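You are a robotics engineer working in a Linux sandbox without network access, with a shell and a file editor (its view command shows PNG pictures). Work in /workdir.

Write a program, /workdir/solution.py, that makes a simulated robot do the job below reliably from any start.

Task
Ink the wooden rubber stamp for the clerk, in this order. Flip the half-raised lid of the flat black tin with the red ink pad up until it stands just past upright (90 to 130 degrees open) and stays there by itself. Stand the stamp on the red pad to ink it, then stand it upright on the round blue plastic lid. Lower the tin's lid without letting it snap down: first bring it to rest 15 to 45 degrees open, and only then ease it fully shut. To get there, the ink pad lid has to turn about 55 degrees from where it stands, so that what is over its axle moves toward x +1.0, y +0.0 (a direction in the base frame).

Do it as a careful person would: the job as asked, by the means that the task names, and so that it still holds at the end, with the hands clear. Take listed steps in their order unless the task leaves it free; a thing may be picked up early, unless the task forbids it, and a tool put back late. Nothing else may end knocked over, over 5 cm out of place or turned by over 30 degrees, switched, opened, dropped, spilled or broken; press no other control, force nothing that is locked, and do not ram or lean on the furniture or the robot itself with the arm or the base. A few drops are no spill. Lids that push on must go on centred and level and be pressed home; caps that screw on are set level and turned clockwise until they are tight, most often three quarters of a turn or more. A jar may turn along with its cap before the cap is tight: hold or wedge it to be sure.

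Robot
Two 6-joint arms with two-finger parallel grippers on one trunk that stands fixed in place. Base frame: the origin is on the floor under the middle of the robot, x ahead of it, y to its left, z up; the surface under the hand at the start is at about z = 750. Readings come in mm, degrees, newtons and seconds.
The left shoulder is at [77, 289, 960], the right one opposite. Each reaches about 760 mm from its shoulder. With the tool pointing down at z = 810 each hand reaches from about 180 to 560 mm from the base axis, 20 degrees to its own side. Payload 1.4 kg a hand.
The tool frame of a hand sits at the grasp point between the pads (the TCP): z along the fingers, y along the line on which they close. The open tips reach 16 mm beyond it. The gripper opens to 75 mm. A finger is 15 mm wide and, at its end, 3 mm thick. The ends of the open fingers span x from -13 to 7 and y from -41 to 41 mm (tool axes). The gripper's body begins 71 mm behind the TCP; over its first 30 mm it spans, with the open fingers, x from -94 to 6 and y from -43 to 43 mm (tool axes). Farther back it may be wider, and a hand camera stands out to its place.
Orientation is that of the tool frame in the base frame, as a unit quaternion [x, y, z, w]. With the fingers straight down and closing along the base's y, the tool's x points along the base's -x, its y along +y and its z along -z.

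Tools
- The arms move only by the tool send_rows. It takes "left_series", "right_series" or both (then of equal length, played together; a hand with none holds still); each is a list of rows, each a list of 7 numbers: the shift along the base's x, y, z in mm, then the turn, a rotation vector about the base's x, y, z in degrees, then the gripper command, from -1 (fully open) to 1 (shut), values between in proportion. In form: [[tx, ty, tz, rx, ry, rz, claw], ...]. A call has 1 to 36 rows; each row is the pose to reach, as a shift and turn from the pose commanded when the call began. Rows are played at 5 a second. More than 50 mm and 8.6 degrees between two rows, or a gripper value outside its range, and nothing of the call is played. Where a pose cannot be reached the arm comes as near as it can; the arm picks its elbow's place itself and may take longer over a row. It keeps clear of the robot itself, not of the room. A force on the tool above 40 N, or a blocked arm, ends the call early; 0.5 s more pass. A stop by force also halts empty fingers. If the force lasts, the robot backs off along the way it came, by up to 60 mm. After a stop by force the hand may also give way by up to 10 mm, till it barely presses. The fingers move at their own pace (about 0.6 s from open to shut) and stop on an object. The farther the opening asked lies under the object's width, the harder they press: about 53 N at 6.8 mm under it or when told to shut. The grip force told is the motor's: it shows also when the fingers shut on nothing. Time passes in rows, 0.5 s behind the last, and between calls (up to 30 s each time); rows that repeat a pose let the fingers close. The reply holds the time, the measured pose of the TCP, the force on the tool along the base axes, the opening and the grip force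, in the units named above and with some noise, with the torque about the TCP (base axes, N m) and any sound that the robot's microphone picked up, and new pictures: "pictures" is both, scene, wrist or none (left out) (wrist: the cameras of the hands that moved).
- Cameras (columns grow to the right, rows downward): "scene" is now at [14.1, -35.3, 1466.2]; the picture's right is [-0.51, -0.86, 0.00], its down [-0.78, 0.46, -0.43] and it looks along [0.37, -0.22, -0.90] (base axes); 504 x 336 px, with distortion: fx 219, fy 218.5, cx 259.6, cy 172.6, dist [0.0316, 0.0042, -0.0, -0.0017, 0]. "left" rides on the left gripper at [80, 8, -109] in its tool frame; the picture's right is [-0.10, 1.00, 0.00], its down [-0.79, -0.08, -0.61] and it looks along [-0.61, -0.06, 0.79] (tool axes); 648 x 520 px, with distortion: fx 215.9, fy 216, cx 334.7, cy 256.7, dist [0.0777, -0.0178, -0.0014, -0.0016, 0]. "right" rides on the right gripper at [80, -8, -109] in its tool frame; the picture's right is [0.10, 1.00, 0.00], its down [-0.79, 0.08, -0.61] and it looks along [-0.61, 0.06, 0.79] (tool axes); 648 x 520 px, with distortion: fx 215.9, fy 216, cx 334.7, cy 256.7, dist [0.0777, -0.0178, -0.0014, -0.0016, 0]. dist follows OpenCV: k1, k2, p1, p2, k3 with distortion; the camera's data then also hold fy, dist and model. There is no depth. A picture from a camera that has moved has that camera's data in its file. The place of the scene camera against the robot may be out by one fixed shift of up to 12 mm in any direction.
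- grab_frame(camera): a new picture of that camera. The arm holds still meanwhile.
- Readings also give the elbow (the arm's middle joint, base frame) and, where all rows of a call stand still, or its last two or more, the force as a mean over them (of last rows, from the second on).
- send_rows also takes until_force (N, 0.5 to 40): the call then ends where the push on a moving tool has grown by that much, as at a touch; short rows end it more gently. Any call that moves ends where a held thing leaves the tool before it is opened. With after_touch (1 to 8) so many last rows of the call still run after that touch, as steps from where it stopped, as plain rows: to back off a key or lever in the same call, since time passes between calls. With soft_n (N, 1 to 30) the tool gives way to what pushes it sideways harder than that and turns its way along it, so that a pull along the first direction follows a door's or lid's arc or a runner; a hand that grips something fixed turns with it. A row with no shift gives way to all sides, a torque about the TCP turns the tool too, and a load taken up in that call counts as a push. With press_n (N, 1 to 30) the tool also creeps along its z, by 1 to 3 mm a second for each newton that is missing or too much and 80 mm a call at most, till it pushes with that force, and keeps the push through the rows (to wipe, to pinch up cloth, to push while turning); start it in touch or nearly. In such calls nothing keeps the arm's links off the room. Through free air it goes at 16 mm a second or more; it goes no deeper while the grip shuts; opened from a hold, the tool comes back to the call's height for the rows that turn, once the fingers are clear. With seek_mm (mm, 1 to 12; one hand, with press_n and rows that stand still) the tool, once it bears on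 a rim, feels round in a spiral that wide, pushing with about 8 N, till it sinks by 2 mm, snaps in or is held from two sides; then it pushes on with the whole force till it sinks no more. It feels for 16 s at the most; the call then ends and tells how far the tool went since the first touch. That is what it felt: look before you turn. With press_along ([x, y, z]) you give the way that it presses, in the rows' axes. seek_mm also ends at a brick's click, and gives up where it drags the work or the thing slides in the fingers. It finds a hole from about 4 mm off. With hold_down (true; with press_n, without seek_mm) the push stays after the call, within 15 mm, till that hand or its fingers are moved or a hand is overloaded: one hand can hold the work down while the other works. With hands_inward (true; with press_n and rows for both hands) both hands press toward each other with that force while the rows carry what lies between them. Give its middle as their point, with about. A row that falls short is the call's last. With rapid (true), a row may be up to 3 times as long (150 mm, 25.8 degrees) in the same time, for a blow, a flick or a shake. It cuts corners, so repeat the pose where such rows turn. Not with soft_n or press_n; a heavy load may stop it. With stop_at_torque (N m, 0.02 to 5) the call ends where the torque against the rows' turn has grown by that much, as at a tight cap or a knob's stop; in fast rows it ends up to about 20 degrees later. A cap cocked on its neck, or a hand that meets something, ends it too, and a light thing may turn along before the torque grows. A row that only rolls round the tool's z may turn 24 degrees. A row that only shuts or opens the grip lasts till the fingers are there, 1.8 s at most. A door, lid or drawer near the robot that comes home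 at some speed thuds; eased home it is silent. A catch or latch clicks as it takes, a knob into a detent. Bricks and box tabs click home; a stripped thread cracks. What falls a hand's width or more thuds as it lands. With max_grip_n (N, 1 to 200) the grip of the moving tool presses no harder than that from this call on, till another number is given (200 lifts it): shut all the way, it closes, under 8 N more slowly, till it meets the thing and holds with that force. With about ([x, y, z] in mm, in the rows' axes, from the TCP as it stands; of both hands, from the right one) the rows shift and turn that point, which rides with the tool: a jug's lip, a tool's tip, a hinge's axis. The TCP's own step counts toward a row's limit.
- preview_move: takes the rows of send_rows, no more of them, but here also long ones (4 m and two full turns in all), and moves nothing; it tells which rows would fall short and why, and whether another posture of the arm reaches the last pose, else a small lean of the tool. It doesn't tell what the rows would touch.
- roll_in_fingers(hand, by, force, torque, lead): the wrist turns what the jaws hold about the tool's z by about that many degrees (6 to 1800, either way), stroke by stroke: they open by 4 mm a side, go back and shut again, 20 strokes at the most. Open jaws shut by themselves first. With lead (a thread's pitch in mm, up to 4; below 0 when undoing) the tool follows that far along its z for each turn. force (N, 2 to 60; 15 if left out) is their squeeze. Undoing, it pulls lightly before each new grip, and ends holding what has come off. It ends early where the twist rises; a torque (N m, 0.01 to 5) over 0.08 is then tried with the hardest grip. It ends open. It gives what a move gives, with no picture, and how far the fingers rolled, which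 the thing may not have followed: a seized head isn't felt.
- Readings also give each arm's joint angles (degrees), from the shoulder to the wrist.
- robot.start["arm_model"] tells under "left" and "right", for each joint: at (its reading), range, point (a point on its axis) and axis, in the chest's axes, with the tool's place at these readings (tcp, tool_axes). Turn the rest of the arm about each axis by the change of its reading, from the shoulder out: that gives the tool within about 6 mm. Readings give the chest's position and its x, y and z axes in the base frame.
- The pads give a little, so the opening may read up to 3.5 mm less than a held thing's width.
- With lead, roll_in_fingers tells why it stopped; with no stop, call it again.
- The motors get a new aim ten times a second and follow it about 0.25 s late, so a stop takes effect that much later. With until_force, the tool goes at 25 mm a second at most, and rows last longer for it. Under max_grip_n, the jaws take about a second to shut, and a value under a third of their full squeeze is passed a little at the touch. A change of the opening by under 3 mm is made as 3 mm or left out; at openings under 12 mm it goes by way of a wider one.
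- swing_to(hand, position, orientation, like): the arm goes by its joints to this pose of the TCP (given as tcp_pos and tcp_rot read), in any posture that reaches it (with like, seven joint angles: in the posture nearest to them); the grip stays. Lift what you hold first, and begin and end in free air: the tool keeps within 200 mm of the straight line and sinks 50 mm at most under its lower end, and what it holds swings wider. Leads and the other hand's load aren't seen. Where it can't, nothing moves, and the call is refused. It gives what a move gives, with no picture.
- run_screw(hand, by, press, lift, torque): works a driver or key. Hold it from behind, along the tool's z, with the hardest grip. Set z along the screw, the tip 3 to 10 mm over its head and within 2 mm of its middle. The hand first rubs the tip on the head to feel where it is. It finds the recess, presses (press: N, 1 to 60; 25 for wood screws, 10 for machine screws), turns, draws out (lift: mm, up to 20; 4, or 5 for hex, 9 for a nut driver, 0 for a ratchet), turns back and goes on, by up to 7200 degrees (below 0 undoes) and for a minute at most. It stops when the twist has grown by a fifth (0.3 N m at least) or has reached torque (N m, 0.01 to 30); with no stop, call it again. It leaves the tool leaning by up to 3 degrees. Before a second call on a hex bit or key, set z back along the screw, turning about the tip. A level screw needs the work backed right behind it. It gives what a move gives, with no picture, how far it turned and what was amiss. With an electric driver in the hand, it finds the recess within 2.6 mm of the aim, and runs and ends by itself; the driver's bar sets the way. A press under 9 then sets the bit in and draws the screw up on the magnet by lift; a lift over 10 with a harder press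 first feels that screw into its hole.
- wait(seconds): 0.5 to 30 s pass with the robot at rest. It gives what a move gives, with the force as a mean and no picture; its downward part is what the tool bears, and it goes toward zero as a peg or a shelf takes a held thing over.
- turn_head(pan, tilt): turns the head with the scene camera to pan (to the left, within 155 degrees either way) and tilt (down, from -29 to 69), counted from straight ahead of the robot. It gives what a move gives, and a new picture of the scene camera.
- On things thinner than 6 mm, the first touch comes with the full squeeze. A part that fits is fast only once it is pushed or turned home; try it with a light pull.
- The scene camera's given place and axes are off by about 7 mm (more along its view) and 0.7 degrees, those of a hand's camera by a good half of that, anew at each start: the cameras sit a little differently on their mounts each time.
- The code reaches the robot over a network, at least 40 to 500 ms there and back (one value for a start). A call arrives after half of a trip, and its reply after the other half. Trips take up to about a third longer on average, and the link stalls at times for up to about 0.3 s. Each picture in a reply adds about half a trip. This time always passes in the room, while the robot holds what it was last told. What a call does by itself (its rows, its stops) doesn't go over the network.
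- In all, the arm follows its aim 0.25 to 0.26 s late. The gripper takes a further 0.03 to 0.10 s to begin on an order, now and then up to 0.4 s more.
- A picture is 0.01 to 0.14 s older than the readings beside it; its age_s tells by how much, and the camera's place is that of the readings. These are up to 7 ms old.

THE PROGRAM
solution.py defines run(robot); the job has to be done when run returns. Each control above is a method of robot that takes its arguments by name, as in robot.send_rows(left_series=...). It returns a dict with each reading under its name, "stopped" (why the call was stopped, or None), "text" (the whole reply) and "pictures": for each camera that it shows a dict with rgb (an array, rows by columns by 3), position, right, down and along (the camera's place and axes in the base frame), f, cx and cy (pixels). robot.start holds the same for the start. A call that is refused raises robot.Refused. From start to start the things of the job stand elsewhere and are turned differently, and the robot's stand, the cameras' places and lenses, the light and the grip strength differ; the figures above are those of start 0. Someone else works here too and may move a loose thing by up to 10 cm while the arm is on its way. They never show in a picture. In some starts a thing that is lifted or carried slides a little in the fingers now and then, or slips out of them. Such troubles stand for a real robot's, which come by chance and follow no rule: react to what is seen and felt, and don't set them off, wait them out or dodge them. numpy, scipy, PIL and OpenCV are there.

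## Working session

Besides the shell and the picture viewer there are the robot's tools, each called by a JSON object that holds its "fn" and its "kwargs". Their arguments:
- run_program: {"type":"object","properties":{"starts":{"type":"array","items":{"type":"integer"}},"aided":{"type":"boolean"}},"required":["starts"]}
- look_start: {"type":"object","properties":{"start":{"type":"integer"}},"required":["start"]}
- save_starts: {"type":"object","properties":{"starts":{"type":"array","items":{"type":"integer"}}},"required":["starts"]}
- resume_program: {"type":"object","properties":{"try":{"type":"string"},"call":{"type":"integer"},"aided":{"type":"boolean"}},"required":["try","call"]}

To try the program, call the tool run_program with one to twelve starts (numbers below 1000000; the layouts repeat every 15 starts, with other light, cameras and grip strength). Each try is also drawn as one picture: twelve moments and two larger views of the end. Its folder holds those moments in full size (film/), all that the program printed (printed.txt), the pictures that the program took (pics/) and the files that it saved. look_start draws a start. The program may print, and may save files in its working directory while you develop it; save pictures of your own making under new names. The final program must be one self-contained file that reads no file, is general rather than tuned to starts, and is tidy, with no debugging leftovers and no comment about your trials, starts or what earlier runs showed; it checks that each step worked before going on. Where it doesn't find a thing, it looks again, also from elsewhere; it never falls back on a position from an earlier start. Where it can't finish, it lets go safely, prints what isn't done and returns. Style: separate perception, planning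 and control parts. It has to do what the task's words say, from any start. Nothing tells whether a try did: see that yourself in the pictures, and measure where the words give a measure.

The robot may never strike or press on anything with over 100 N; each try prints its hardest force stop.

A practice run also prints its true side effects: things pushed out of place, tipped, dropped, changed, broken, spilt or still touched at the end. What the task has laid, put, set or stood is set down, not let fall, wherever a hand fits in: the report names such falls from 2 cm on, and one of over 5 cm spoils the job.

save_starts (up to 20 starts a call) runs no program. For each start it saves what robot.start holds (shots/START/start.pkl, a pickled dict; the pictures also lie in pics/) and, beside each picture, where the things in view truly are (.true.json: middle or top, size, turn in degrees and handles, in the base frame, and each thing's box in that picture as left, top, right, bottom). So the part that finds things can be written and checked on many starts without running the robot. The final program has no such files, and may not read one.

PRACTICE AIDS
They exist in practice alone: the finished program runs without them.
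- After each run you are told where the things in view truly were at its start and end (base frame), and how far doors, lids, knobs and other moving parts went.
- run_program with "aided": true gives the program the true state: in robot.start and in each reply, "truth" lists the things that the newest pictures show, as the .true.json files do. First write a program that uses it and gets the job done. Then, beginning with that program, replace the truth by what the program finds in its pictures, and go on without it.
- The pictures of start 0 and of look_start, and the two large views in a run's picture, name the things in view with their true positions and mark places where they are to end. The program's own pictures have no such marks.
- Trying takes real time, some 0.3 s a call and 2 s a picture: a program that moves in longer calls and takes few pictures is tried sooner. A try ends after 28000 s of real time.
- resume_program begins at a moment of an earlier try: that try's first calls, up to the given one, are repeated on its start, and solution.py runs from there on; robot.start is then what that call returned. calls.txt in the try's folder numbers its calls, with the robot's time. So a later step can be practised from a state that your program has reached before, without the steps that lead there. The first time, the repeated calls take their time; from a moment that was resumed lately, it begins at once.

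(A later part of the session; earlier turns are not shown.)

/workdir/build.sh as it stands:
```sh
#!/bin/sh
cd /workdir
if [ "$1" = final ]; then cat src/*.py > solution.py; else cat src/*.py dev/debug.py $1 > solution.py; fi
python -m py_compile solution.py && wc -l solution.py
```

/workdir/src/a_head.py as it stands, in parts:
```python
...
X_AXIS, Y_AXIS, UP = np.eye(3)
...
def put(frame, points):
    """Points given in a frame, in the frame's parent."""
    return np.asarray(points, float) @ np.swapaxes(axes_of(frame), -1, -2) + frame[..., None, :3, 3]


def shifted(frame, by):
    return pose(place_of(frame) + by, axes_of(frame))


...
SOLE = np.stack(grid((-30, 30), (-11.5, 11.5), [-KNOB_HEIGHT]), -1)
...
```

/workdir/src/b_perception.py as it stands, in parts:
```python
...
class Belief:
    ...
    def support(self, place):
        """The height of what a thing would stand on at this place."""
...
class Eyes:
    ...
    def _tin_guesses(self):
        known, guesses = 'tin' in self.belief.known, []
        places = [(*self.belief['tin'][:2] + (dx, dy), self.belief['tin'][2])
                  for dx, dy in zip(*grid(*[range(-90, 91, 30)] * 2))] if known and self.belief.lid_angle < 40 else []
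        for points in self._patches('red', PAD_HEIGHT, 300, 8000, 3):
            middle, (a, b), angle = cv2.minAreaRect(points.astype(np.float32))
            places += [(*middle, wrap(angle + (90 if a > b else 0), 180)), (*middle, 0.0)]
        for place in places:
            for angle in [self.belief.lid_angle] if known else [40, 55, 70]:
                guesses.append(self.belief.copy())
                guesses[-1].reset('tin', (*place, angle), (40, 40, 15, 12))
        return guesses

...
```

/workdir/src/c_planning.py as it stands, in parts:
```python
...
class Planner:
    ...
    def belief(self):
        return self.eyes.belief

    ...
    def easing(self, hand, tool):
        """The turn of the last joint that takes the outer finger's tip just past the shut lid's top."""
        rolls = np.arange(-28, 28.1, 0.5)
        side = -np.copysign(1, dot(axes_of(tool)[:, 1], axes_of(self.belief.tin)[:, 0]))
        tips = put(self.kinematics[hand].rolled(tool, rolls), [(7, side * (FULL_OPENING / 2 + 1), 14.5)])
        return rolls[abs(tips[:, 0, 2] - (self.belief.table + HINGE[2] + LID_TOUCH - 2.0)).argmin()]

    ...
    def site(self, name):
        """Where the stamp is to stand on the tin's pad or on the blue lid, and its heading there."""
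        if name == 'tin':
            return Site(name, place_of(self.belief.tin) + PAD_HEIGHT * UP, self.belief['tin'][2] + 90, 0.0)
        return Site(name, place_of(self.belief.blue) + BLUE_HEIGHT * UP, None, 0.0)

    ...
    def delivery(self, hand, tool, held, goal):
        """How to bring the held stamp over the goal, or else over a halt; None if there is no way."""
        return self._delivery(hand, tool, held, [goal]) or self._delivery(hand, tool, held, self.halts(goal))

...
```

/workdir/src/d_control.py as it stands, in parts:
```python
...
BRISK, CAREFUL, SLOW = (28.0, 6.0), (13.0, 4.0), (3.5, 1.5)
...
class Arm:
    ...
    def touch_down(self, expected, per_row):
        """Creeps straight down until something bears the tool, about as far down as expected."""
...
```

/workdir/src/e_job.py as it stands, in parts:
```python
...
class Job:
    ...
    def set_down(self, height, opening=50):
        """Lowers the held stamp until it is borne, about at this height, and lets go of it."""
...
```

```bash
cd /workdir && cat src/d_control.py src/e_job.py
```

```text
# ======================================================================================
# Control
# ======================================================================================

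# Paces: mm and degrees per row.
BRISK, CAREFUL, SLOW = (28.0, 6.0), (13.0, 4.0), (3.5, 1.5)


def read_pose(reading, hand):
    return pose(reading[hand + '_tcp_pos'], Rotation.from_quat(reading[hand + '_tcp_rot']).as_matrix())


class Arm:
    """Moves one hand.

    Each soft joint trails its command by its sag and, against the way it turns, by its friction.
    Both are added to the command, and learnt from where the moves end."""

    MOST_ROWS = 36
    FRICTION = np.array([0.15, 0.6, 0.3, 0.3, 0.15, 0.15])

    def __init__(self, robot, hand, eyes):
        self.robot, self.hand, self.eyes = robot, hand, eyes
        self.kinematics = eyes.kinematics[hand]
        self._note(robot.start)
        self.wanted, self.aim, self.claw = self.read, self.read, self._claw(self.opening)
        self.friction, self.sag, self.way = self.FRICTION, np.zeros(6), np.zeros(6)

    @property
    def tool(self):
        """Where the tool truly is."""
        return self.eyes.true_tool(self.hand, self.read)

    def follow(self, path, pace):
        """Goes through poses, starting and ending gently."""
        reads = np.concatenate([[self.read], self.eyes.read_tool(self.hand, np.asarray(path))])
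        steps = difference(reads[1:], reads[:-1])
        passed = np.r_[0, np.cumsum(np.maximum(length(steps[:, :3]) / pace[0], length(steps[:, 3:]) / pace[1]) + 1e-6)]
        speeds = np.r_[0.3, 0.7, np.ones(int(passed[-1])), 0.6, 0.3, 0.1]
        marks = np.interp(np.cumsum(speeds) / speeds.sum() * passed[-1], passed, np.arange(len(passed)))
        leg = np.minimum(marks.astype(int), len(steps) - 1)
        self._play(self._aims(nudged(reads[leg], (marks - leg)[:, None] * steps[leg])))
        miss = np.clip(self.kinematics.inverse(reads[-1]) - self.kinematics.inverse(self.read), -0.6, 0.6)
        self.sag = np.clip(self.sag + 0.4 * miss, -2.5, 2.5)
        self.friction = np.clip(self.friction + 0.3 * miss * self.way, 0.6 * self.FRICTION, 2.2 * self.FRICTION)
        self.wanted = self.read

    def settle(self, target, within=2.0, rounds=5):
        """Goes on correcting until the tool is at the target."""
        for _ in range(rounds):
            miss = difference(target, self.tool)
            if length(miss[:3]) < within and length(miss[3:]) < 0.7 * within:
                return
            self.follow([target], SLOW)
        if length(place_of(target) - place_of(self.tool)) > within + 6:
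            raise Trouble('the hand is held back')

    def go(self, target, pace, within=2.0):
        self.follow([target], pace)
        self.settle(target, within)

    def sink(self, depth, per_row=0.3):
        """Lowers the command straight down, and tells how far the tool went."""
        before, rows = self.read, np.linspace(0, depth, int(np.ceil(depth / per_row)) + 1)[1:, None]
        self._play(self._aims(shifted(self.wanted, -rows * UP), self.wanted))
        return (place_of(before) - place_of(self.read))[2]

    def touch_down(self, expected, per_row):
        """Creeps straight down until something bears the tool, about as far down as expected."""
        stride, steps = 2.5, []
        while sum(steps) < expected + 14 and stride * len(steps) - sum(steps) < 25:
            steps.append(self.sink(stride, per_row))
            sunk, behind = sum(steps), stride * len(steps) - sum(steps)
            if len(steps) > 1 and sum(steps[-2:]) < 0.6 * stride and (sunk > expected - 2.5 or behind > 14):
                return
        raise Trouble('nothing firm was felt under the hand')

    def roll(self, angle, per_row=0.5):
        """Turns the last joint alone, with the others slack: they would move the fingers in jerks."""
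        rolls = np.linspace(0, angle, int(abs(angle) / per_row) + 2)
        self.way = 0.3 * self.way
        self._play(self._aims(self.kinematics.rolled(self.wanted, rolls), self.wanted))

    def grip(self, opening):
        """Sets the fingers, with the arm slack so that it neither pushes nor drifts."""
        self.claw, self.way = self._claw(opening), np.zeros(6)
        self._play(self._aims(np.array([self.read] * 3)))

    def pause(self, seconds):
        self._note(self.robot.wait(seconds=seconds))

    def picture(self):
        return Picture(self.robot.grab_frame(camera=self.hand)['pictures'][self.hand], self.hand, self.opening)

    @staticmethod
    def _claw(opening):
        return float(np.clip(1 - 2 * opening / FULL_OPENING, -1, 1))

    def _note(self, reading):
        self.read, self.opening = read_pose(reading, self.hand), reading[self.hand + '_grip_width']

    def _aims(self, reads, start=None):
        """The commands that take the reading through these poses."""
        angles = self.kinematics.inverse(np.concatenate([[self.read if start is None else start], reads]))
        self.wanted, leads = reads[-1], []
        for step in np.diff(angles, axis=0):
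            self.way = np.clip(self.way + step / 0.12, -1, 1)
            leads.append(self.sag + self.friction * self.way)
        return nudged(reads, apply(self.kinematics.jacobian(angles[1:]), np.array(leads)))

    def _play(self, aims):
        for part in np.array_split(aims, -(-len(aims) // self.MOST_ROWS)):
            rows = np.c_[difference(part, self.aim), np.full(len(part), self.claw)]
            try:
                reply = self.robot.send_rows(**{self.hand + '_series': rows.tolist()}, pictures='none')
            except self.robot.Refused as refusal:
                raise Trouble(f'a move was refused: {refusal}') from refusal
            self._note(reply)
            self.aim = part[-1]
            if reply['stopped']:
                self.aim = self._aims(self.read[None])[0]
                raise Trouble(f"a move was stopped: {reply['stopped']}")



# ======================================================================================
# The job
# ======================================================================================

NAMES = {'tin': 'tin', 'blue': 'blue lid', 'stamp': 'stamp'}


class Job:
    """The steps of the task. Each is tried until a picture shows that it is done."""

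    TRIES = 8

    def __init__(self, robot):
        start = robot.start
        reads = {hand: read_pose(start, hand) for hand in HANDS}
        self.eyes = Eyes(start, {hand: Kinematics(start, hand) for hand in HANDS}, reads, TABLE_HEIGHT)
        self.plan = Planner(self.eyes)
        self.arms = {hand: Arm(robot, hand, self.eyes) for hand in HANDS}
        self.arm = self.idle = None
        self.unsure = set(THINGS)
        for hand in HANDS:
            self.unsure -= self.eyes.see(Picture(start['pictures'][hand], hand, self.arms[hand].opening), self.unsure)

    @property
    def belief(self):
        return self.eyes.belief

    def run(self):
        steps = [('find the tin, the stamp and the blue lid', self.survey),
                 ('open the lid', lambda: self.set_lid(105, 95, 124)),
                 ('stand the stamp on the pad', lambda: self.stand_stamp('tin')),
                 ('stand the stamp on the blue lid', lambda: self.stand_stamp('blue')),
                 ('lower the lid part way', lambda: self.set_lid(31, 17, 42)),
                 ('shut the lid', self.shut_lid),
                 ('see that the stamp still stands on the blue lid', self.review)]
        for index, (_, step) in enumerate(steps):
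            if not self.attempt(step):
                print('Not done:', '; '.join(name for name, _ in steps[index:]))
                break
        else:
            print('Done.')
        if not self.attempt(self.clear_hands):
            print('Not done: clear the hands')

    def attempt(self, step):
        """Repeats a step until it tells that its aim is reached, getting free after any trouble."""
        troubled = False
        for _ in range(self.TRIES):
            try:
                if troubled:
                    self.get_free()
                troubled = False
                if step():
                    return True
            except Trouble as trouble:
                print('Trouble:', trouble)
                troubled = True
        return False

    # Moving about

    def use(self, hand):
        """Makes this the working hand; the other one is drawn in."""
        if self.arm is not self.arms[hand]:
            self.arm = other = self.arms['left' if hand == 'right' else 'right']
            self.travel(self.plan.rest(other.hand))
            self.arm, self.idle = self.arms[hand], other

    def travel(self, target):
        self.arm.follow(self.plan.route(self.arm.hand, self.arm.tool, target, self.arm.opening), BRISK)

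    def get_free(self):
        """Lifts the hand off whatever it has met. Anything may have been moved meanwhile."""
        self.unsure = set(THINGS)
        if self.belief.holder:
            self.arm.pause(0.5)
            if self.holds_stamp():
                self.arm.follow([self.plan.hovering(self.arm.tool, self.belief.stamp)], SLOW)
                return
            self.belief.let_go(self.arm.tool, (15, 15, 6, 6, 6, 15))
        self.arm.follow([self.plan.above(self.arm.hand, self.arm.tool)], CAREFUL)

    def clear_hands(self):
        if self.belief.holder:
            self.set_down(self.belief.table)
        for self.arm in self.arms.values():
            self.travel(self.plan.rest(self.arm.hand))
        return True

    # Looking

    def place(self, thing):
        return place_of(getattr(self.belief, thing))

    def look(self, *wanted, arm=None):
        self.unsure |= set(wanted)
        seen = self.eyes.see((arm or self.arm).picture(), self.unsure)
        self.unsure -= seen
        return seen

    def inspect(self, thing):
        """Sees a thing from above: where it is believed to be, else all over the table."""
        points, used = self.plan.lookouts(), []
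        if thing in self.belief.known:
            points = [self.place(thing)] * 3 + list(self.plan.lookouts(self.place(thing)))
        for point in points:
            view = self.plan.view(point, HANDS, used)
            if view:
                used.append(view[1])
                self.use(view[0])
                self.travel(view[1])
                if thing in self.look(thing):
                    return
        raise Trouble(f'the {NAMES[thing]} is nowhere to be seen')

    def locate(self, *things):
        """Finds those of the things whose place is in doubt."""
        if self.unsure & set(things):
            self.look()
        for thing in things:
            if thing in self.unsure:
                self.inspect(thing)

    def confirm(self, *things):
        self.unsure |= set(things)
        self.locate(*things)

    def expect(self, thing):
        """Looks again to make sure that a thing is where it was."""
        before = self.place(thing)
        if thing not in self.look(thing):
            raise Trouble(f'the {NAMES[thing]} is out of sight')
        if length(self.place(thing) - before) > 15:
            raise Trouble(f'the {NAMES[thing]} has been moved')

    def survey(self):
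        self.inspect('stamp')
        self.locate('blue')
        self.inspect('tin')
        return True

    def review(self):
        self.inspect('stamp')
        return self.stand_stamp('blue')

    # The lid

    def set_lid(self, angle, lowest, highest):
        """Brings the lid to rest, by itself, between two angles."""
        self.locate('tin')
        if not lowest < self.belief.lid_angle < highest:
            self.turn_lid(angle)
        self.arm.pause(1.5)
        self.confirm('tin')
        return lowest < self.belief.lid_angle < highest

    def shut_lid(self):
        self.locate('tin')
        self.turn_lid(0)
        self.confirm('tin')
        return self.belief.lid_angle < 3

    def turn_lid(self, angle):
        push = self.plan.push(angle)
        self.use(push.hand)
        self.arm.grip(push.opening)
        self.travel(self.plan.stroke(push)[0])
        self.expect('tin')
        self.arm.settle(self.plan.stroke(push)[0], 5)
        self.arm.go(self.plan.stroke(push)[1], CAREFUL, 5)
        self.expect('tin')
        path = self.plan.stroke(push)
        self.arm.settle(path[1], 3)
        self.belief.expect_lid(angle, 9)
        if angle:
            self.arm.follow(path[2:-2], SLOW)
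        else:
            self.ease_home(path[2:-2])
        self.arm.follow(path[-2:], CAREFUL)

    def ease_home(self, arc):
        """Follows the arc until the lid is nearly shut, rolls it home with one finger and feels that it is."""
        shut = place_of(arc[-1])[2]
        self.arm.follow([*arc[place_of(arc)[:, 2] > shut + 7], shifted(arc[-1], 5 * UP)], SLOW)
        for _ in range(8):
            if place_of(self.arm.tool)[2] > shut + 4.3:
                self.arm.sink(1.0)
        self.arm.roll(self.plan.easing(self.arm.hand, self.arm.tool))
        self.arm.touch_down(0, 0.3)

    # The stamp

    def stands_on(self, name):
        """Whether the stamp stands upright, with its whole sole on the pad or the blue lid."""
        sole, middle = put(self.belief.stamp, SOLE), self.plan.site(name).point
        if abs(sole[:, 2] - middle[2]).max() > 4:
            return False
        if name == 'tin':
            return (abs(put(inv(self.belief.tin), sole)[:, :2]) < (30, 49)).all()
        return (length(sole - middle) < BLUE_RADIUS - 8).all()

    def stand_stamp(self, name):
        if not self.belief.holder:
            self.locate('stamp', name)
            if not self.stands_on(name):
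                self.pick_stamp(name)
        if self.belief.holder:
            self.put_stamp(name)
        self.arm.pause(1.0)
        self.confirm('stamp', name)
        return self.stands_on(name)

    def pick_stamp(self, goal):
        grasp = self.plan.grasp(self.plan.site(goal))
        self.use(grasp.hand)
        self.arm.grip(grasp.opening)
        self.travel(self.plan.approach(self.plan.gripping(grasp))[0])
        self.expect('stamp')
        path = self.plan.approach(self.plan.gripping(grasp))
        self.arm.settle(path[0], 5)
        self.arm.follow(path[1:], CAREFUL)
        self.expect('stamp')
        self.arm.settle(self.plan.gripping(grasp), 2.5)
        self.arm.grip(0)
        self.arm.pause(0.5)
        if not self.holds_stamp():
            self.arm.grip(grasp.opening)
            raise Trouble('the fingers missed the knob')
        self.belief.take_hold(self.arm.hand, self.arm.tool)
        self.arm.go(self.plan.hovering(self.arm.tool, self.belief.stamp), SLOW, 4)

    def holds_stamp(self):
        return abs(self.arm.opening - 2 * KNOB_RADIUS) < 8

    def check_hold(self, *wanted):
        """Sees how the stamp sits in the fingers now."""
        self.belief.fade('stamp', 1.0, (2, 0.3, 2, 1.5, 4, 2))
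        if not self.holds_stamp() or 'stamp' not in self.look('stamp', *wanted):
            raise Trouble('the stamp is not where it was in the fingers')

    def put_stamp(self, goal):
        """Stands the held stamp on the goal, or else somewhere on the way there."""
        self.check_hold()
        for _ in range(self.TRIES):
            if goal in self.unsure:
                self.look(arm=self.idle)
            delivery = self.plan.delivery(self.arm.hand, self.arm.tool, self.belief.stamp, self.plan.site(goal))
            if not delivery:
                return self.set_down(self.belief.table)
            site = delivery.site
            self.arm.follow(delivery.path, CAREFUL)
            self.arm.settle(delivery.path[-1], 5)
            self.check_hold(goal)
            if site.name != goal:
                break
            if goal in self.unsure and goal not in self.look(arm=self.idle):
                break
            site = self.plan.site(goal)
            if length(site.point - delivery.site.point) < 12:
                break
        target = self.plan.standing(site, axes_of(delivery.path[-1]), self.belief.stamp)
        self.arm.go(shifted(target, 7 * UP), SLOW, 3)
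        self.set_down(site.point[2], delivery.opening)

    def set_down(self, height, opening=50):
        """Lowers the held stamp until it is borne, about at this height, and lets go of it."""
        sole = put(self.arm.tool @ self.belief.stamp, SOLE)[:, 2].mean()
        self.arm.touch_down(sole - height, 0.7)
        self.belief.let_go(self.arm.tool, (3, 3, 1.5, 1, 1, 4))
        self.arm.grip(opening)
        self.arm.follow(self.plan.approach(self.arm.tool)[::-1], CAREFUL)


def run(robot):
    Job(robot).run()
```

```bash
cd /workdir && cat dev/debug.py dev/exp.py dev/lib.py dev/ov.py dev/t3.py; cat dev/tr.sh; cat runs/015_start12/trace.txt | cut -c1-220 | tail -40
```

```text
# ---------------- development logging ----------------
import pickle as _pickle, time as _time, traceback as _tb, sys as _sys
np.set_printoptions(precision=1, suppress=True, linewidth=200)
_LOG = open('trace.txt', 'w'); _CALLS = []; _N = [0]
def _p(*a):
    print(*a, file=_LOG, flush=True)
_print = print
def print(*a, **k):
    _print(*a, **k)
    if 'file' not in k: _print('>>', *a, file=_LOG, flush=True)
class _Spy:
    def __init__(s, robot): s._r = robot; s.start = robot.start; s.Refused = robot.Refused; s.truth = None; s.last = robot.start
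    def __getattr__(s, name):
        f = getattr(s._r, name)
        def call(**kw):
            if _N[0] > 450: raise RuntimeError('call cap')
            r = f(**kw); _N[0] += 1
            _CALLS.append((name, kw, r))
            if 'left_tcp_pos' in r: s.last = r
            if r.get('truth'): s.truth = {t['name']: t for t in r['truth']}
            odd = [l for l in r['text'].split('\n') if not l.startswith(('time_s', 'left', 'right', 'chest', 'head'))]
            if name != 'grab_frame' and odd: _p('   !!', _N[0], name, odd)
            return r
        return call
def _wrap(cls, name, after):
    f = getattr(cls, name)
    def g(self, *a, **k):
        t0 = _time.process_time()
        out = f(self, *a, **k); after(self, a, out, _time.process_time() - t0); return out
    setattr(cls, name, g)
def _bl(axes):
    z = axes[:, 2]; return f'b{heading(axes[:, 1]) - 90:.0f} l{np.degrees(np.arccos(-z[2])):.0f}'
def _arm(tag):
    def after(s, a, out, dt):
        r = s.robot.last; tgt = None
        if tag == 'follow': tgt = np.asarray(a[0])[-1]
        if tag == 'settle': tgt = a[0]
        _p(f'[{_N[0]}] {r["time_s"]:.0f}s', s.hand, tag, place_of(s.tool), _bl(axes_of(s.tool)), '' if tgt is None else f'miss {difference(tgt, s.tool)[:3]}',
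           'fr', (s.friction * 100).astype(int)[1:4], 'sag', (s.sag * 100).astype(int)[1:4], 'Fz', r[s.hand + '_ft_force'][2], 'w', s.opening)
    return after
for _n in ('follow', 'touch_down', 'grip', 'roll'): _wrap(Arm, _n, _arm(_n))
_FITS = []; _SPY = []
_wrap(Eyes, '_take', lambda s, a, out, dt: _FITS.append('-' if a[0] is None else f'{a[0].share:.2f}/{a[0].count}/{a[0].surprise:.0f}' + ('' if out else 'X')))
_SEES = []
def _see(s, a, out, dt):
    b = s.belief; st = b.stamp; T = _SPY[0].truth if _SPY else None
    _SEES.append((_N[0], s.picture.hand, s.picture.opening, b.copy()))
    w = s.true_tool(s.picture.hand, s.read) @ st if b.holder == s.picture.hand else st
    _p(f'[{_N[0]}] SEE {s.picture.hand} {dt:.1f}s', sorted(out), _FITS, 'tab', round(b.table, 1), 'tin', b['tin'], f'+-{b.spread("tin")[3]:.1f}', 'blue', b['blue'], 'stamp', b.holder, place_of(w),
       f'yaw {heading(w[:3, 0]):.0f} tilt {np.degrees(np.arccos(min(1, w[2, 2]))):.1f}', place_of(st) if b.holder else '')
    _FITS.clear()
    if T: _p('        TRUE', {k[:9]: (v.get('now') if 'lid' in k and 'ink' in k else (v['centre'], v.get('yaw'), v.get('tilt'))) for k, v in T.items() if k in ('ink pad', 'ink pad lid', 'tub lid', 'rubber stamp')})
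_wrap(Eyes, 'see', _see)
_wrap(Planner, 'push', lambda s, a, out, dt: _p(f'PUSH {dt:.1f}s', a, out.hand, _bl(out.axes)))
_wrap(Planner, 'grasp', lambda s, a, out, dt: _p(f'GRASP {dt:.1f}s', out.hand, _bl(out.axes), out.opening))
_wrap(Planner, 'delivery', lambda s, a, out, dt: _p(f'DELIVERY {dt:.1f}s', out and (out.site.name, out.opening, _bl(axes_of(out.path[-1])))))
def _peek(tag):
    def f(s, a, out, dt):
        job = _JOB[0]
        if _SPY[0].truth: job.arm.picture(); _p('PEEK', tag, out if out is not None else '', _SPY[0].truth.get('ink pad lid', {}).get('now'))
    return f
_JOB = []
_wrap(Job, '__init__', lambda s, a, out, dt: _JOB.append(s))
_wrap(Planner, 'easing', _peek('before')); _wrap(Arm, 'roll', _peek('after'))
def run(robot):
    spy = _Spy(robot); _SPY.append(spy)
    try:
        Job(spy).run()
    except Exception:
        print(_tb.format_exc())
    finally:
        _pickle.dump((robot.start, _CALLS, [(n, h, o, b.__dict__) for n, h, o, b in _SEES]), open('log.pkl', 'wb'))
"""dev/exp.py RUN CALL FILE: solution.py = sources + state of that moment + FILE (defines go(job, robot))"""
exec(open('/workdir/dev/lib.py').read())
import base64
run_,n,f=sys.argv[1],int(sys.argv[2]),sys.argv[3]
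L=pickle.load(open(f'runs/{run_}/log.pkl','rb')); st,calls,sees=L[:3]
aim={h:rtool(st,h) for h in HANDS}; claw={h:-1 for h in HANDS}; hand=None
for name,kw,r in calls[:n]:
    for h in HANDS:
        if h+'_series' in kw: row=np.array(kw[h+'_series'][-1]); aim[h]=nudged(aim[h],row[:6]); claw[h]=row[6]; hand=h
last=[r for _,_,r in calls[:n] if 'left_tcp_pos' in r][-1]
plain=lambda v: {k:plain(x) for k,x in v.items()} if isinstance(v,dict) else ('ARR',v.tolist()) if isinstance(v,np.ndarray) else tuple(map(plain,v)) if isinstance(v,tuple) else float(v) if isinstance(v,np.floating) else v
bel=[s for s in sees if s[0]<=n][-1][3]
s0={k:v for k,v in st.items() if k not in('pictures','truth','text')}; s0['pictures']={h:{**{k:v for k,v in st['pictures'][h].items() if k!='rgb'},'rgb':np.zeros((20,20,3))} for h in HANDS}
state=dict(start=s0,aim=aim,claw=claw,hand=hand,belief=bel,last={k:v for k,v in last.items() if k not in('pictures','truth')})
src=''.join(open(p).read() for p in sorted(glob.glob('src/*.py')))+open('dev/debug.py').read()+open(f).read()+f'''
_STATE={plain(state)!r}
_un=lambda v: {{k:_un(x) for k,x in v.items()}} if isinstance(v,dict) else np.array(v[1]) if isinstance(v,tuple) and len(v)==2 and isinstance(v[0],str) and v[0]=='ARR' else tuple(map(_un,v)) if isinstance(v,tuple) else v
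def run(robot):
    S=_un(_STATE); spy=_Spy(robot); _SPY.append(spy); spy.start=S['start']; spy.last=S['last']
    see=Eyes.see; Eyes.see=lambda *a: set(); job=Job(spy); Eyes.see=see
    job.eyes.belief.__dict__.update(S['belief']); job.unsure=set()
    for h,a in job.arms.items(): a._note(S['last']); a.aim=S['aim'][h]; a.claw=S['claw'][h]; a.wanted=a.read
    job.arm=job.arms[S['hand']]; job.idle=job.arms['left' if S['hand']=='right' else 'right']
    try: go(job,spy)
    except Exception: print(_tb.format_exc())
    finally: _pickle.dump((S['start'], _CALLS, [(n, h, o, b.__dict__) for n, h, o, b in _SEES]), open('log.pkl', 'wb'))
'''
open('solution.py','w').write(src)
import sys,pickle,time,glob,numpy as np,cv2
np.set_printoptions(precision=1,suppress=True,linewidth=170)
for f in sorted(glob.glob('/workdir/src/*.py')): exec(compile(open(f).read(),f,'exec'))
sys.path.insert(0,'/workdir/dev')
from mont import mont
def rtool(r,h): return pose(r[h+'_tcp_pos'],Rotation.from_quat(r[h+'_tcp_rot']).as_matrix())
def truth(r): return {t['name']:t for t in r.get('truth') or []}
def overlay(eyes,rgb,z=2,things=('tin','blue','stamp')):
    im=cv2.resize((255*(rgb[:,:,::-1]/255.)**0.75).astype(np.uint8),None,fx=z,fy=z,interpolation=cv2.INTER_CUBIC)
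    for th in things:
        o=eyes._outline(eyes.belief,th)
        if o is None: continue
        off,cl=eyes.picture.edges(o,np.zeros(2),3); g=cl&(np.abs(off)<1.6*o.slack)
        for p,k in zip(o.pixels,g): cv2.circle(im,tuple(((p+0.5)*z*16-8).astype(int)),14,(0,255,0) if k else (0,0,255),-1,cv2.LINE_AA,4)
    return im
exec(open('/workdir/dev/lib.py').read())
def load(run):
    st,calls,sees=pickle.load(open(f'runs/{run}/log.pkl','rb'))
    eyes=Eyes(st,{h:Kinematics(st,h) for h in HANDS},{h:rtool(st,h) for h in HANDS},750)
    return st,calls,sees,eyes
def restore(st,calls,eyes,see):
    n,h,o,d=see; b=Belief(750); b.__dict__.update(d); eyes.belief=b.copy()
    data=(calls[n-1][2] if n else st)['pictures'][h]
    eyes.picture=Picture(data,h,o); eyes.read=eyes.picture.read_camera@inv(eyes.mounts[h]); eyes.basis=eyes.kinematics[h].error_basis(eyes.read)
    return data
if __name__=='__main__':
    ims=[]; z=int(sys.argv[1]); thing=sys.argv[2]; W=int(sys.argv[3])
    for a in sys.argv[4:]:
        run,ns=a.split(':'); st,calls,sees,eyes=load(run)
        for n in map(int,ns.split(',')):
            see=[s for s in sees if s[0]==n][-1]; data=restore(st,calls,eyes,see)
            im=overlay(eyes,data['rgb'],z)
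            if thing!='all':
                o=eyes._outline(eyes.belief,thing); c=((o.pixels.min(0)+o.pixels.max(0))/2*z).astype(int) if o else np.array([324*z,260*z])
                x=np.clip(c[0]-W//2,0,im.shape[1]-W); y=np.clip(c[1]-W//2,0,im.shape[0]-W); im=im[y:y+W,x:x+W]
            im=im.copy(); cv2.putText(im,f'{run}:{n}',(4,16),0,0.5,(0,255,255),1); ims.append(im)
    mont(ims,min(len(ims),max(1,1950//ims[0].shape[1])),'view/m.png')
exec(open('/workdir/dev/lib.py').read())
import json
def bl(axes): return f'b{wrap(heading(axes[:, 1]) - 90):.0f} l{np.degrees(np.arccos(min(1,-axes[2,2]))):.0f}'
def layout(s):
    T={}
    for f in glob.glob(f'shots/{s}/pics/*.true.json'):
        for t in json.load(open(f))['things']: T[t['name']]=t
    return T
def setup(s,move=None):
    st=pickle.load(open(f'shots/{s}/start.pkl','rb')); T=layout(s)
    eyes=Eyes(st,{h:Kinematics(st,h) for h in HANDS},{h:rtool(st,h) for h in HANDS},750); b=eyes.belief
    b.reset('tin',(*T['ink pad']['centre'][:2],0,55),1); b.reset('blue',T['tub lid']['centre'][:2],1)
    if 'rubber stamp' not in T: return None
    b.set_stamp(pose((*T['rubber stamp']['centre'][:2],750+63),turn(T['rubber stamp']['yaw']*UP)),1)
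    return Planner(eyes)
def dry(P):
    b=P.belief; out=[]
    def push(a):
        p=P.push(a); path=P.stroke(p)
        out.append(f'lid{a} {p.hand[0]} {bl(p.axes)} r{P.room(p.hand,path).min():.0f} g{P.gap(path,hand_balls(p.opening),("lid","tin")).min():.0f}'); b.values[b.slots['tin'][3]]=a
    def move(name):
        for k in range(4):
            g=P.grasp(P.site(name)); t=P.gripping(g); gp=P.gap(P.approach(t),hand_balls(g.opening),['handle']).min(); r=P.room(g.hand,t)
            b.take_hold(g.hand,t); t=P.hovering(t,b.stamp)
            d=P.delivery(g.hand,t,b.stamp,P.site(name)); path=d.path; ax=axes_of(path[-1]); e=P.standing(d.site,ax,b.stamp)
            s=e@b.stamp; tw=wrap(heading(s[:3,0])-b['tin'][2]-90,180)
            out.append(f'{d.site.name} {g.hand[0]} {bl(g.axes)} o{g.opening} r{r:.0f} g{gp:.0f} -> {bl(ax)} tw{tw:.0f} r{P.room(g.hand,path).min():.0f} g{P.gap(path[5:-5],hand_balls(30,b.stamp),("table","tin","blue")).min():.0f} z{place_of(path)[:,2].max()-place_of(t)[2]:.0f}')
            b.set_stamp(s,1)
            if d.site.name==name and (name=='blue' or abs(tw)<40): return
        raise Trouble('loop')
    try: push(105); move('tin'); move('blue'); push(30); push(0)
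    except Trouble as e: out.append('TROUBLE '+str(e))
    return out
if __name__=='__main__':
  for s in range(15):
    P=setup(s)
    if P is None: print(s,'no stamp'); continue
    t0=time.time(); b=P.belief; print(s,b['tin'][:2],place_of(b.stamp)[:2],round(heading(b.stamp[:3,0])),' | '.join(dry(P)),f'{time.time()-t0:.1f}s')
#!/bin/sh
sed -e "s/'ink pad l'/lid/; s/'rubber st'/st/; s/'ink pad'/tin/; s/'tub lid'/blue/; s/\.0\([],)]\)/\1/g; s/  */ /g; s/'//g" runs/$1/trace.txt | cut -c1-215
        TRUE {'ink pad l': 106.2, 'rubber st': ([399.0, -151.0, 800.0], -109.0, 0), 'ink pad': ([470.0, 50.0, 757.0], -90.0, 0), 'tub lid': ([400.0, -150.0, 755.0], -90.0, 0)}
PUSH 0.1s (31,) left b-10 l25
[66] 133s right follow [ 249.1 -319.4 1001.8] b25 l0 miss [ 1.  -0.6 -1.6] fr [41 63 58] sag [ 17 -17 -15] Fz -3.1 w 56.3
[67] 134s left grip [ 250.5  320.9 1002.1] b-25 l1  fr [71 38 46] sag [-2  7  2] Fz -1.4 w 0.0
[68] 139s left follow [562.4  50.8 861.5] b-11 l25 miss [0.5 0.7 1. ] fr [64 30 50] sag [-12  18  -3] Fz -1.2 w 0.0
[69] SEE left 0.2s ['tin'] ['0.95/348/1', '-', '-'] tab 750.2 tin [468.1  52.4  -0.8 106.6] +-0.3 blue [ 394.6 -147.5] stamp None [ 395.  -147.8  823.7] yaw 71 tilt 0.2 
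        TRUE {'ink pad l': 106.2, 'rubber st': ([399.0, -151.0, 800.0], -109.0, 0), 'ink pad': ([470.0, 50.0, 757.0], -90.0, 0), 'tub lid': ([400.0, -150.0, 755.0], -90.0, 0)}
[70] 142s left follow [562.5  49.9 829.9] b-11 l25 miss [-0.6  1.4 -1.3] fr [60 18 33] sag [ 0  0 19] Fz 0.7 w 0.0
[71] SEE left 0.2s ['tin'] ['0.96/474/3', '-', '-'] tab 750.2 tin [468.   52.4  -0.8 107. ] +-0.3 blue [ 394.6 -147.5] stamp None [ 395.  -147.8  823.7] yaw 71 tilt 0.2 
        TRUE {'ink pad l': 106.2, 'rubber st': ([399.0, -151.0, 800.0], -109.0, 0), 'ink pad': ([470.0, 50.0, 757.0], -90.0, 0), 'tub lid': ([400.0, -150.0, 755.0], -90.0, 0)}
[73] 151s left follow [460.2  52.7 816.3] b-11 l25 miss [-0.4  0.   1.2] fr [72 31 43] sag [-15  19   5] Fz -1.6 w 0.0
[74] 154s left follow [466.6  55.3 871.1] b-11 l25 miss [ 1.  -2.6  2.2] fr [76 38 37] sag [-19  11  -3] Fz -1.9 w 0.0
[76] SEE left 0.3s ['blue', 'stamp', 'tin'] ['1.00/279/1', '0.97/125/4', '0.93/95/4'] tab 750.1 tin [468.3  53.   -0.7  30.1] +-0.3 blue [ 395.5 -147.2] stamp None [ 394.4 -148.2  824.8] yaw -109 tilt 0.6 
        TRUE {'ink pad l': 29.8, 'rubber st': ([399.0, -151.0, 800.0], -109.0, 0), 'ink pad': ([470.0, 50.0, 757.0], -90.0, 0), 'tub lid': ([400.0, -150.0, 755.0], -90.0, 0)}
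PUSH 0.1s (0,) left b0 l30
[77] 158s left grip [465.3  53.9 871.8] b-11 l24  fr [76 38 37] sag [-19  11  -3] Fz 0.0 w 75.0
[78] 160s left follow [469.   52.2 869.4] b-1 l30 miss [0.5 0.8 0.8] fr [78 36 34] sag [-21   8   0] Fz -2.0 w 75.0
[79] SEE left 0.3s ['blue', 'tin'] ['1.00/316/3', '0.96/78/2', '1.00/18/0X'] tab 750.1 tin [468.4  52.7  -0.7  30. ] +-0.2 blue [ 395.5 -147.2] stamp None [ 394.4 -148.2  824.8] yaw -109 tilt 0.6 
        TRUE {'ink pad l': 29.8, 'rubber st': ([399.0, -151.0, 800.0], -109.0, 0), 'ink pad': ([470.0, 50.0, 757.0], -90.0, 0), 'tub lid': ([400.0, -150.0, 755.0], -90.0, 0)}
[80] 162s left follow [470.   52.7 835.4] b-0 l30 miss [-0.5 -0.1 -0.4] fr [75 44 42] sag [-25  19 -10] Fz 2.5 w 75.0
[81] SEE left 0.2s ['blue', 'tin'] ['0.99/347/1', '0.90/62/1', '-'] tab 750.1 tin [468.3  52.7  -0.6  30. ] +-0.2 blue [ 395.5 -147.2] stamp None [ 394.4 -148.2  824.8] yaw -109 tilt 0.6 
        TRUE {'ink pad l': 29.8, 'rubber st': ([399.0, -151.0, 800.0], -109.0, 0), 'ink pad': ([470.0, 50.0, 757.0], -90.0, 0), 'tub lid': ([400.0, -150.0, 755.0], -90.0, 0)}
[82] 167s left follow [449.2  53.5 793.1] b-1 l30 miss [-0.3 -0.6 -0. ] fr [71 55 57] sag [-31  33 -29] Fz 0.8 w 75.0
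   !! 83 send_rows ['heard: thud']
PEEK before -14.0 0.4
[85] 176s left roll [454.3  59.4 794. ] b-13 l31  fr [71 55 57] sag [-31  33 -29] Fz -0.4 w 75.0
PEEK after  -0.0
[88] 181s left touch_down [454.4  59.3 793.2] b-13 l31  fr [71 55 57] sag [-31  33 -29] Fz 3.8 w 74.8
[89] 184s left follow [448.1  54.5 845.3] b-0 l30 miss [ 0.8 -1.7  0.8] fr [66 66 61] sag [-25  17 -24] Fz -2.2 w 75.0
[90] SEE left 0.2s ['blue', 'stamp', 'tin'] ['0.98/175/1', '0.96/99/1', '1.00/39/0'] tab 750.1 tin [468.9  53.   -0.8   0.4] +-0.6 blue [ 395.6 -147.1] stamp None [ 394.5 -148.2  824.8] yaw 71 tilt 0.6 
        TRUE {'ink pad l': -0.0, 'rubber st': ([399.0, -151.0, 800.0], -109.0, 0), 'ink pad': ([471.0, 50.0, 757.0], -90.0, 0), 'tub lid': ([400.0, -150.0, 755.0], -90.0, 0)}
[91] 189s left follow [ 250.   321.1 1000. ] b-25 l1 miss [ 0.1 -1.1  0.1] fr [48 51 45] sag [-1 -1 -4] Fz 2.6 w 75.0
[92] 192s right follow [ 395.3 -147.7  909.8] b24 l16 miss [-4.  -1.9 -1.8] fr [38 49 44] sag [13  1  2] Fz -0.3 w 56.3
[93] SEE right 0.2s ['blue', 'stamp', 'tin'] ['0.99/79/3', '0.99/136/1', '0.99/102/1'] tab 750.1 tin [468.4  53.1  -0.6  -0.6] +-1.1 blue [ 395.6 -147.1] stamp None [ 394.4 -148.   824.9] yaw -109 tilt 0.5 
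        TRUE {'ink pad l': -0.0, 'rubber st': ([399.0, -151.0, 800.0], -109.0, 0), 'ink pad': ([471.0, 50.0, 757.0], -90.0, 0), 'tub lid': ([400.0, -150.0, 755.0], -90.0, 0)}
[95] SEE right 0.2s ['blue', 'stamp', 'tin'] ['0.98/79/0', '0.99/136/0', '0.98/101/0'] tab 750.1 tin [468.3  53.2  -0.6  -0.4] +-1.0 blue [ 395.7 -147.1] stamp None [ 394.5 -148.   824.9] yaw -109 tilt 0.5 
        TRUE {'ink pad l': -0.0, 'rubber st': ([399.0, -151.0, 800.0], -109.0, 0), 'ink pad': ([471.0, 50.0, 757.0], -90.0, 0), 'tub lid': ([400.0, -150.0, 755.0], -90.0, 0)}
>> Done.
[96] 196s left follow [249.1 319.9 999.1] b-25 l0 miss [1.1 0.1 1. ] fr [45 57 43] sag [ -4 -10  -7] Fz -2.1 w 75.0
[97] 200s right follow [ 247.9 -320.4  998.4] b25 l1 miss [2.2 0.4 1.8] fr [44 37 39] sag [  6 -14  -4] Fz 0.6 w 56.3
```

```bash
cd /workdir && python - <<'E'
import re
def sub(f,a,b):
    s=open(f).read(); assert s.count(a)==1,(f,a,s.count(a)); open(f,'w').write(s.replace(a,b))
sub('src/e_job.py',"> shut + 7], shifted(arc[-1], 5 * UP)], SLOW)","> shut + 8.5], shifted(arc[-1], 6.5 * UP)], SLOW)")
sub('src/e_job.py',"> shut + 4.3:","> shut + 5.9:")
sub('src/c_planning.py',"LID_TOUCH - 2.0","LID_TOUCH - 0.3")
sub('src/e_job.py',"""            self.set_down(self.belief.table)
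        for""","""            self.set_down()
        for""")
sub('src/e_job.py',"return self.set_down(self.belief.table)","return self.set_down()")
sub('src/e_job.py',"self.set_down(site.point[2], delivery.opening)","self.set_down(delivery.opening)")
sub('src/e_job.py','''    def set_down(self, height, opening=50):
        """Lowers the held stamp until it is borne, about at this height, and lets go of it."""
        sole = put(self.arm.tool @ self.belief.stamp, SOLE)[:, 2].mean()
        self.arm.touch_down(sole - height, 0.7)''','''    def set_down(self, opening=50):
        """Lowers the held stamp until it is borne, and lets go of it."""
        sole = put(self.arm.tool @ self.belief.stamp, SOLE)
        self.arm.touch_down(min(corner[2] - self.belief.support(corner) for corner in sole), 0.7)''')
sub('src/b_perception.py',"for angle in [self.belief.lid_angle] if known else [40, 55, 70]:","for angle in angles:")
sub('src/b_perception.py',"""        for place in places:
            for angle in angles:""","""        angles = [self.belief.lid_angle] if known else [40, 55, 70]
        for place in places:
            for angle in angles:""")
E
./build.sh
```

```text
1582 solution.py
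```

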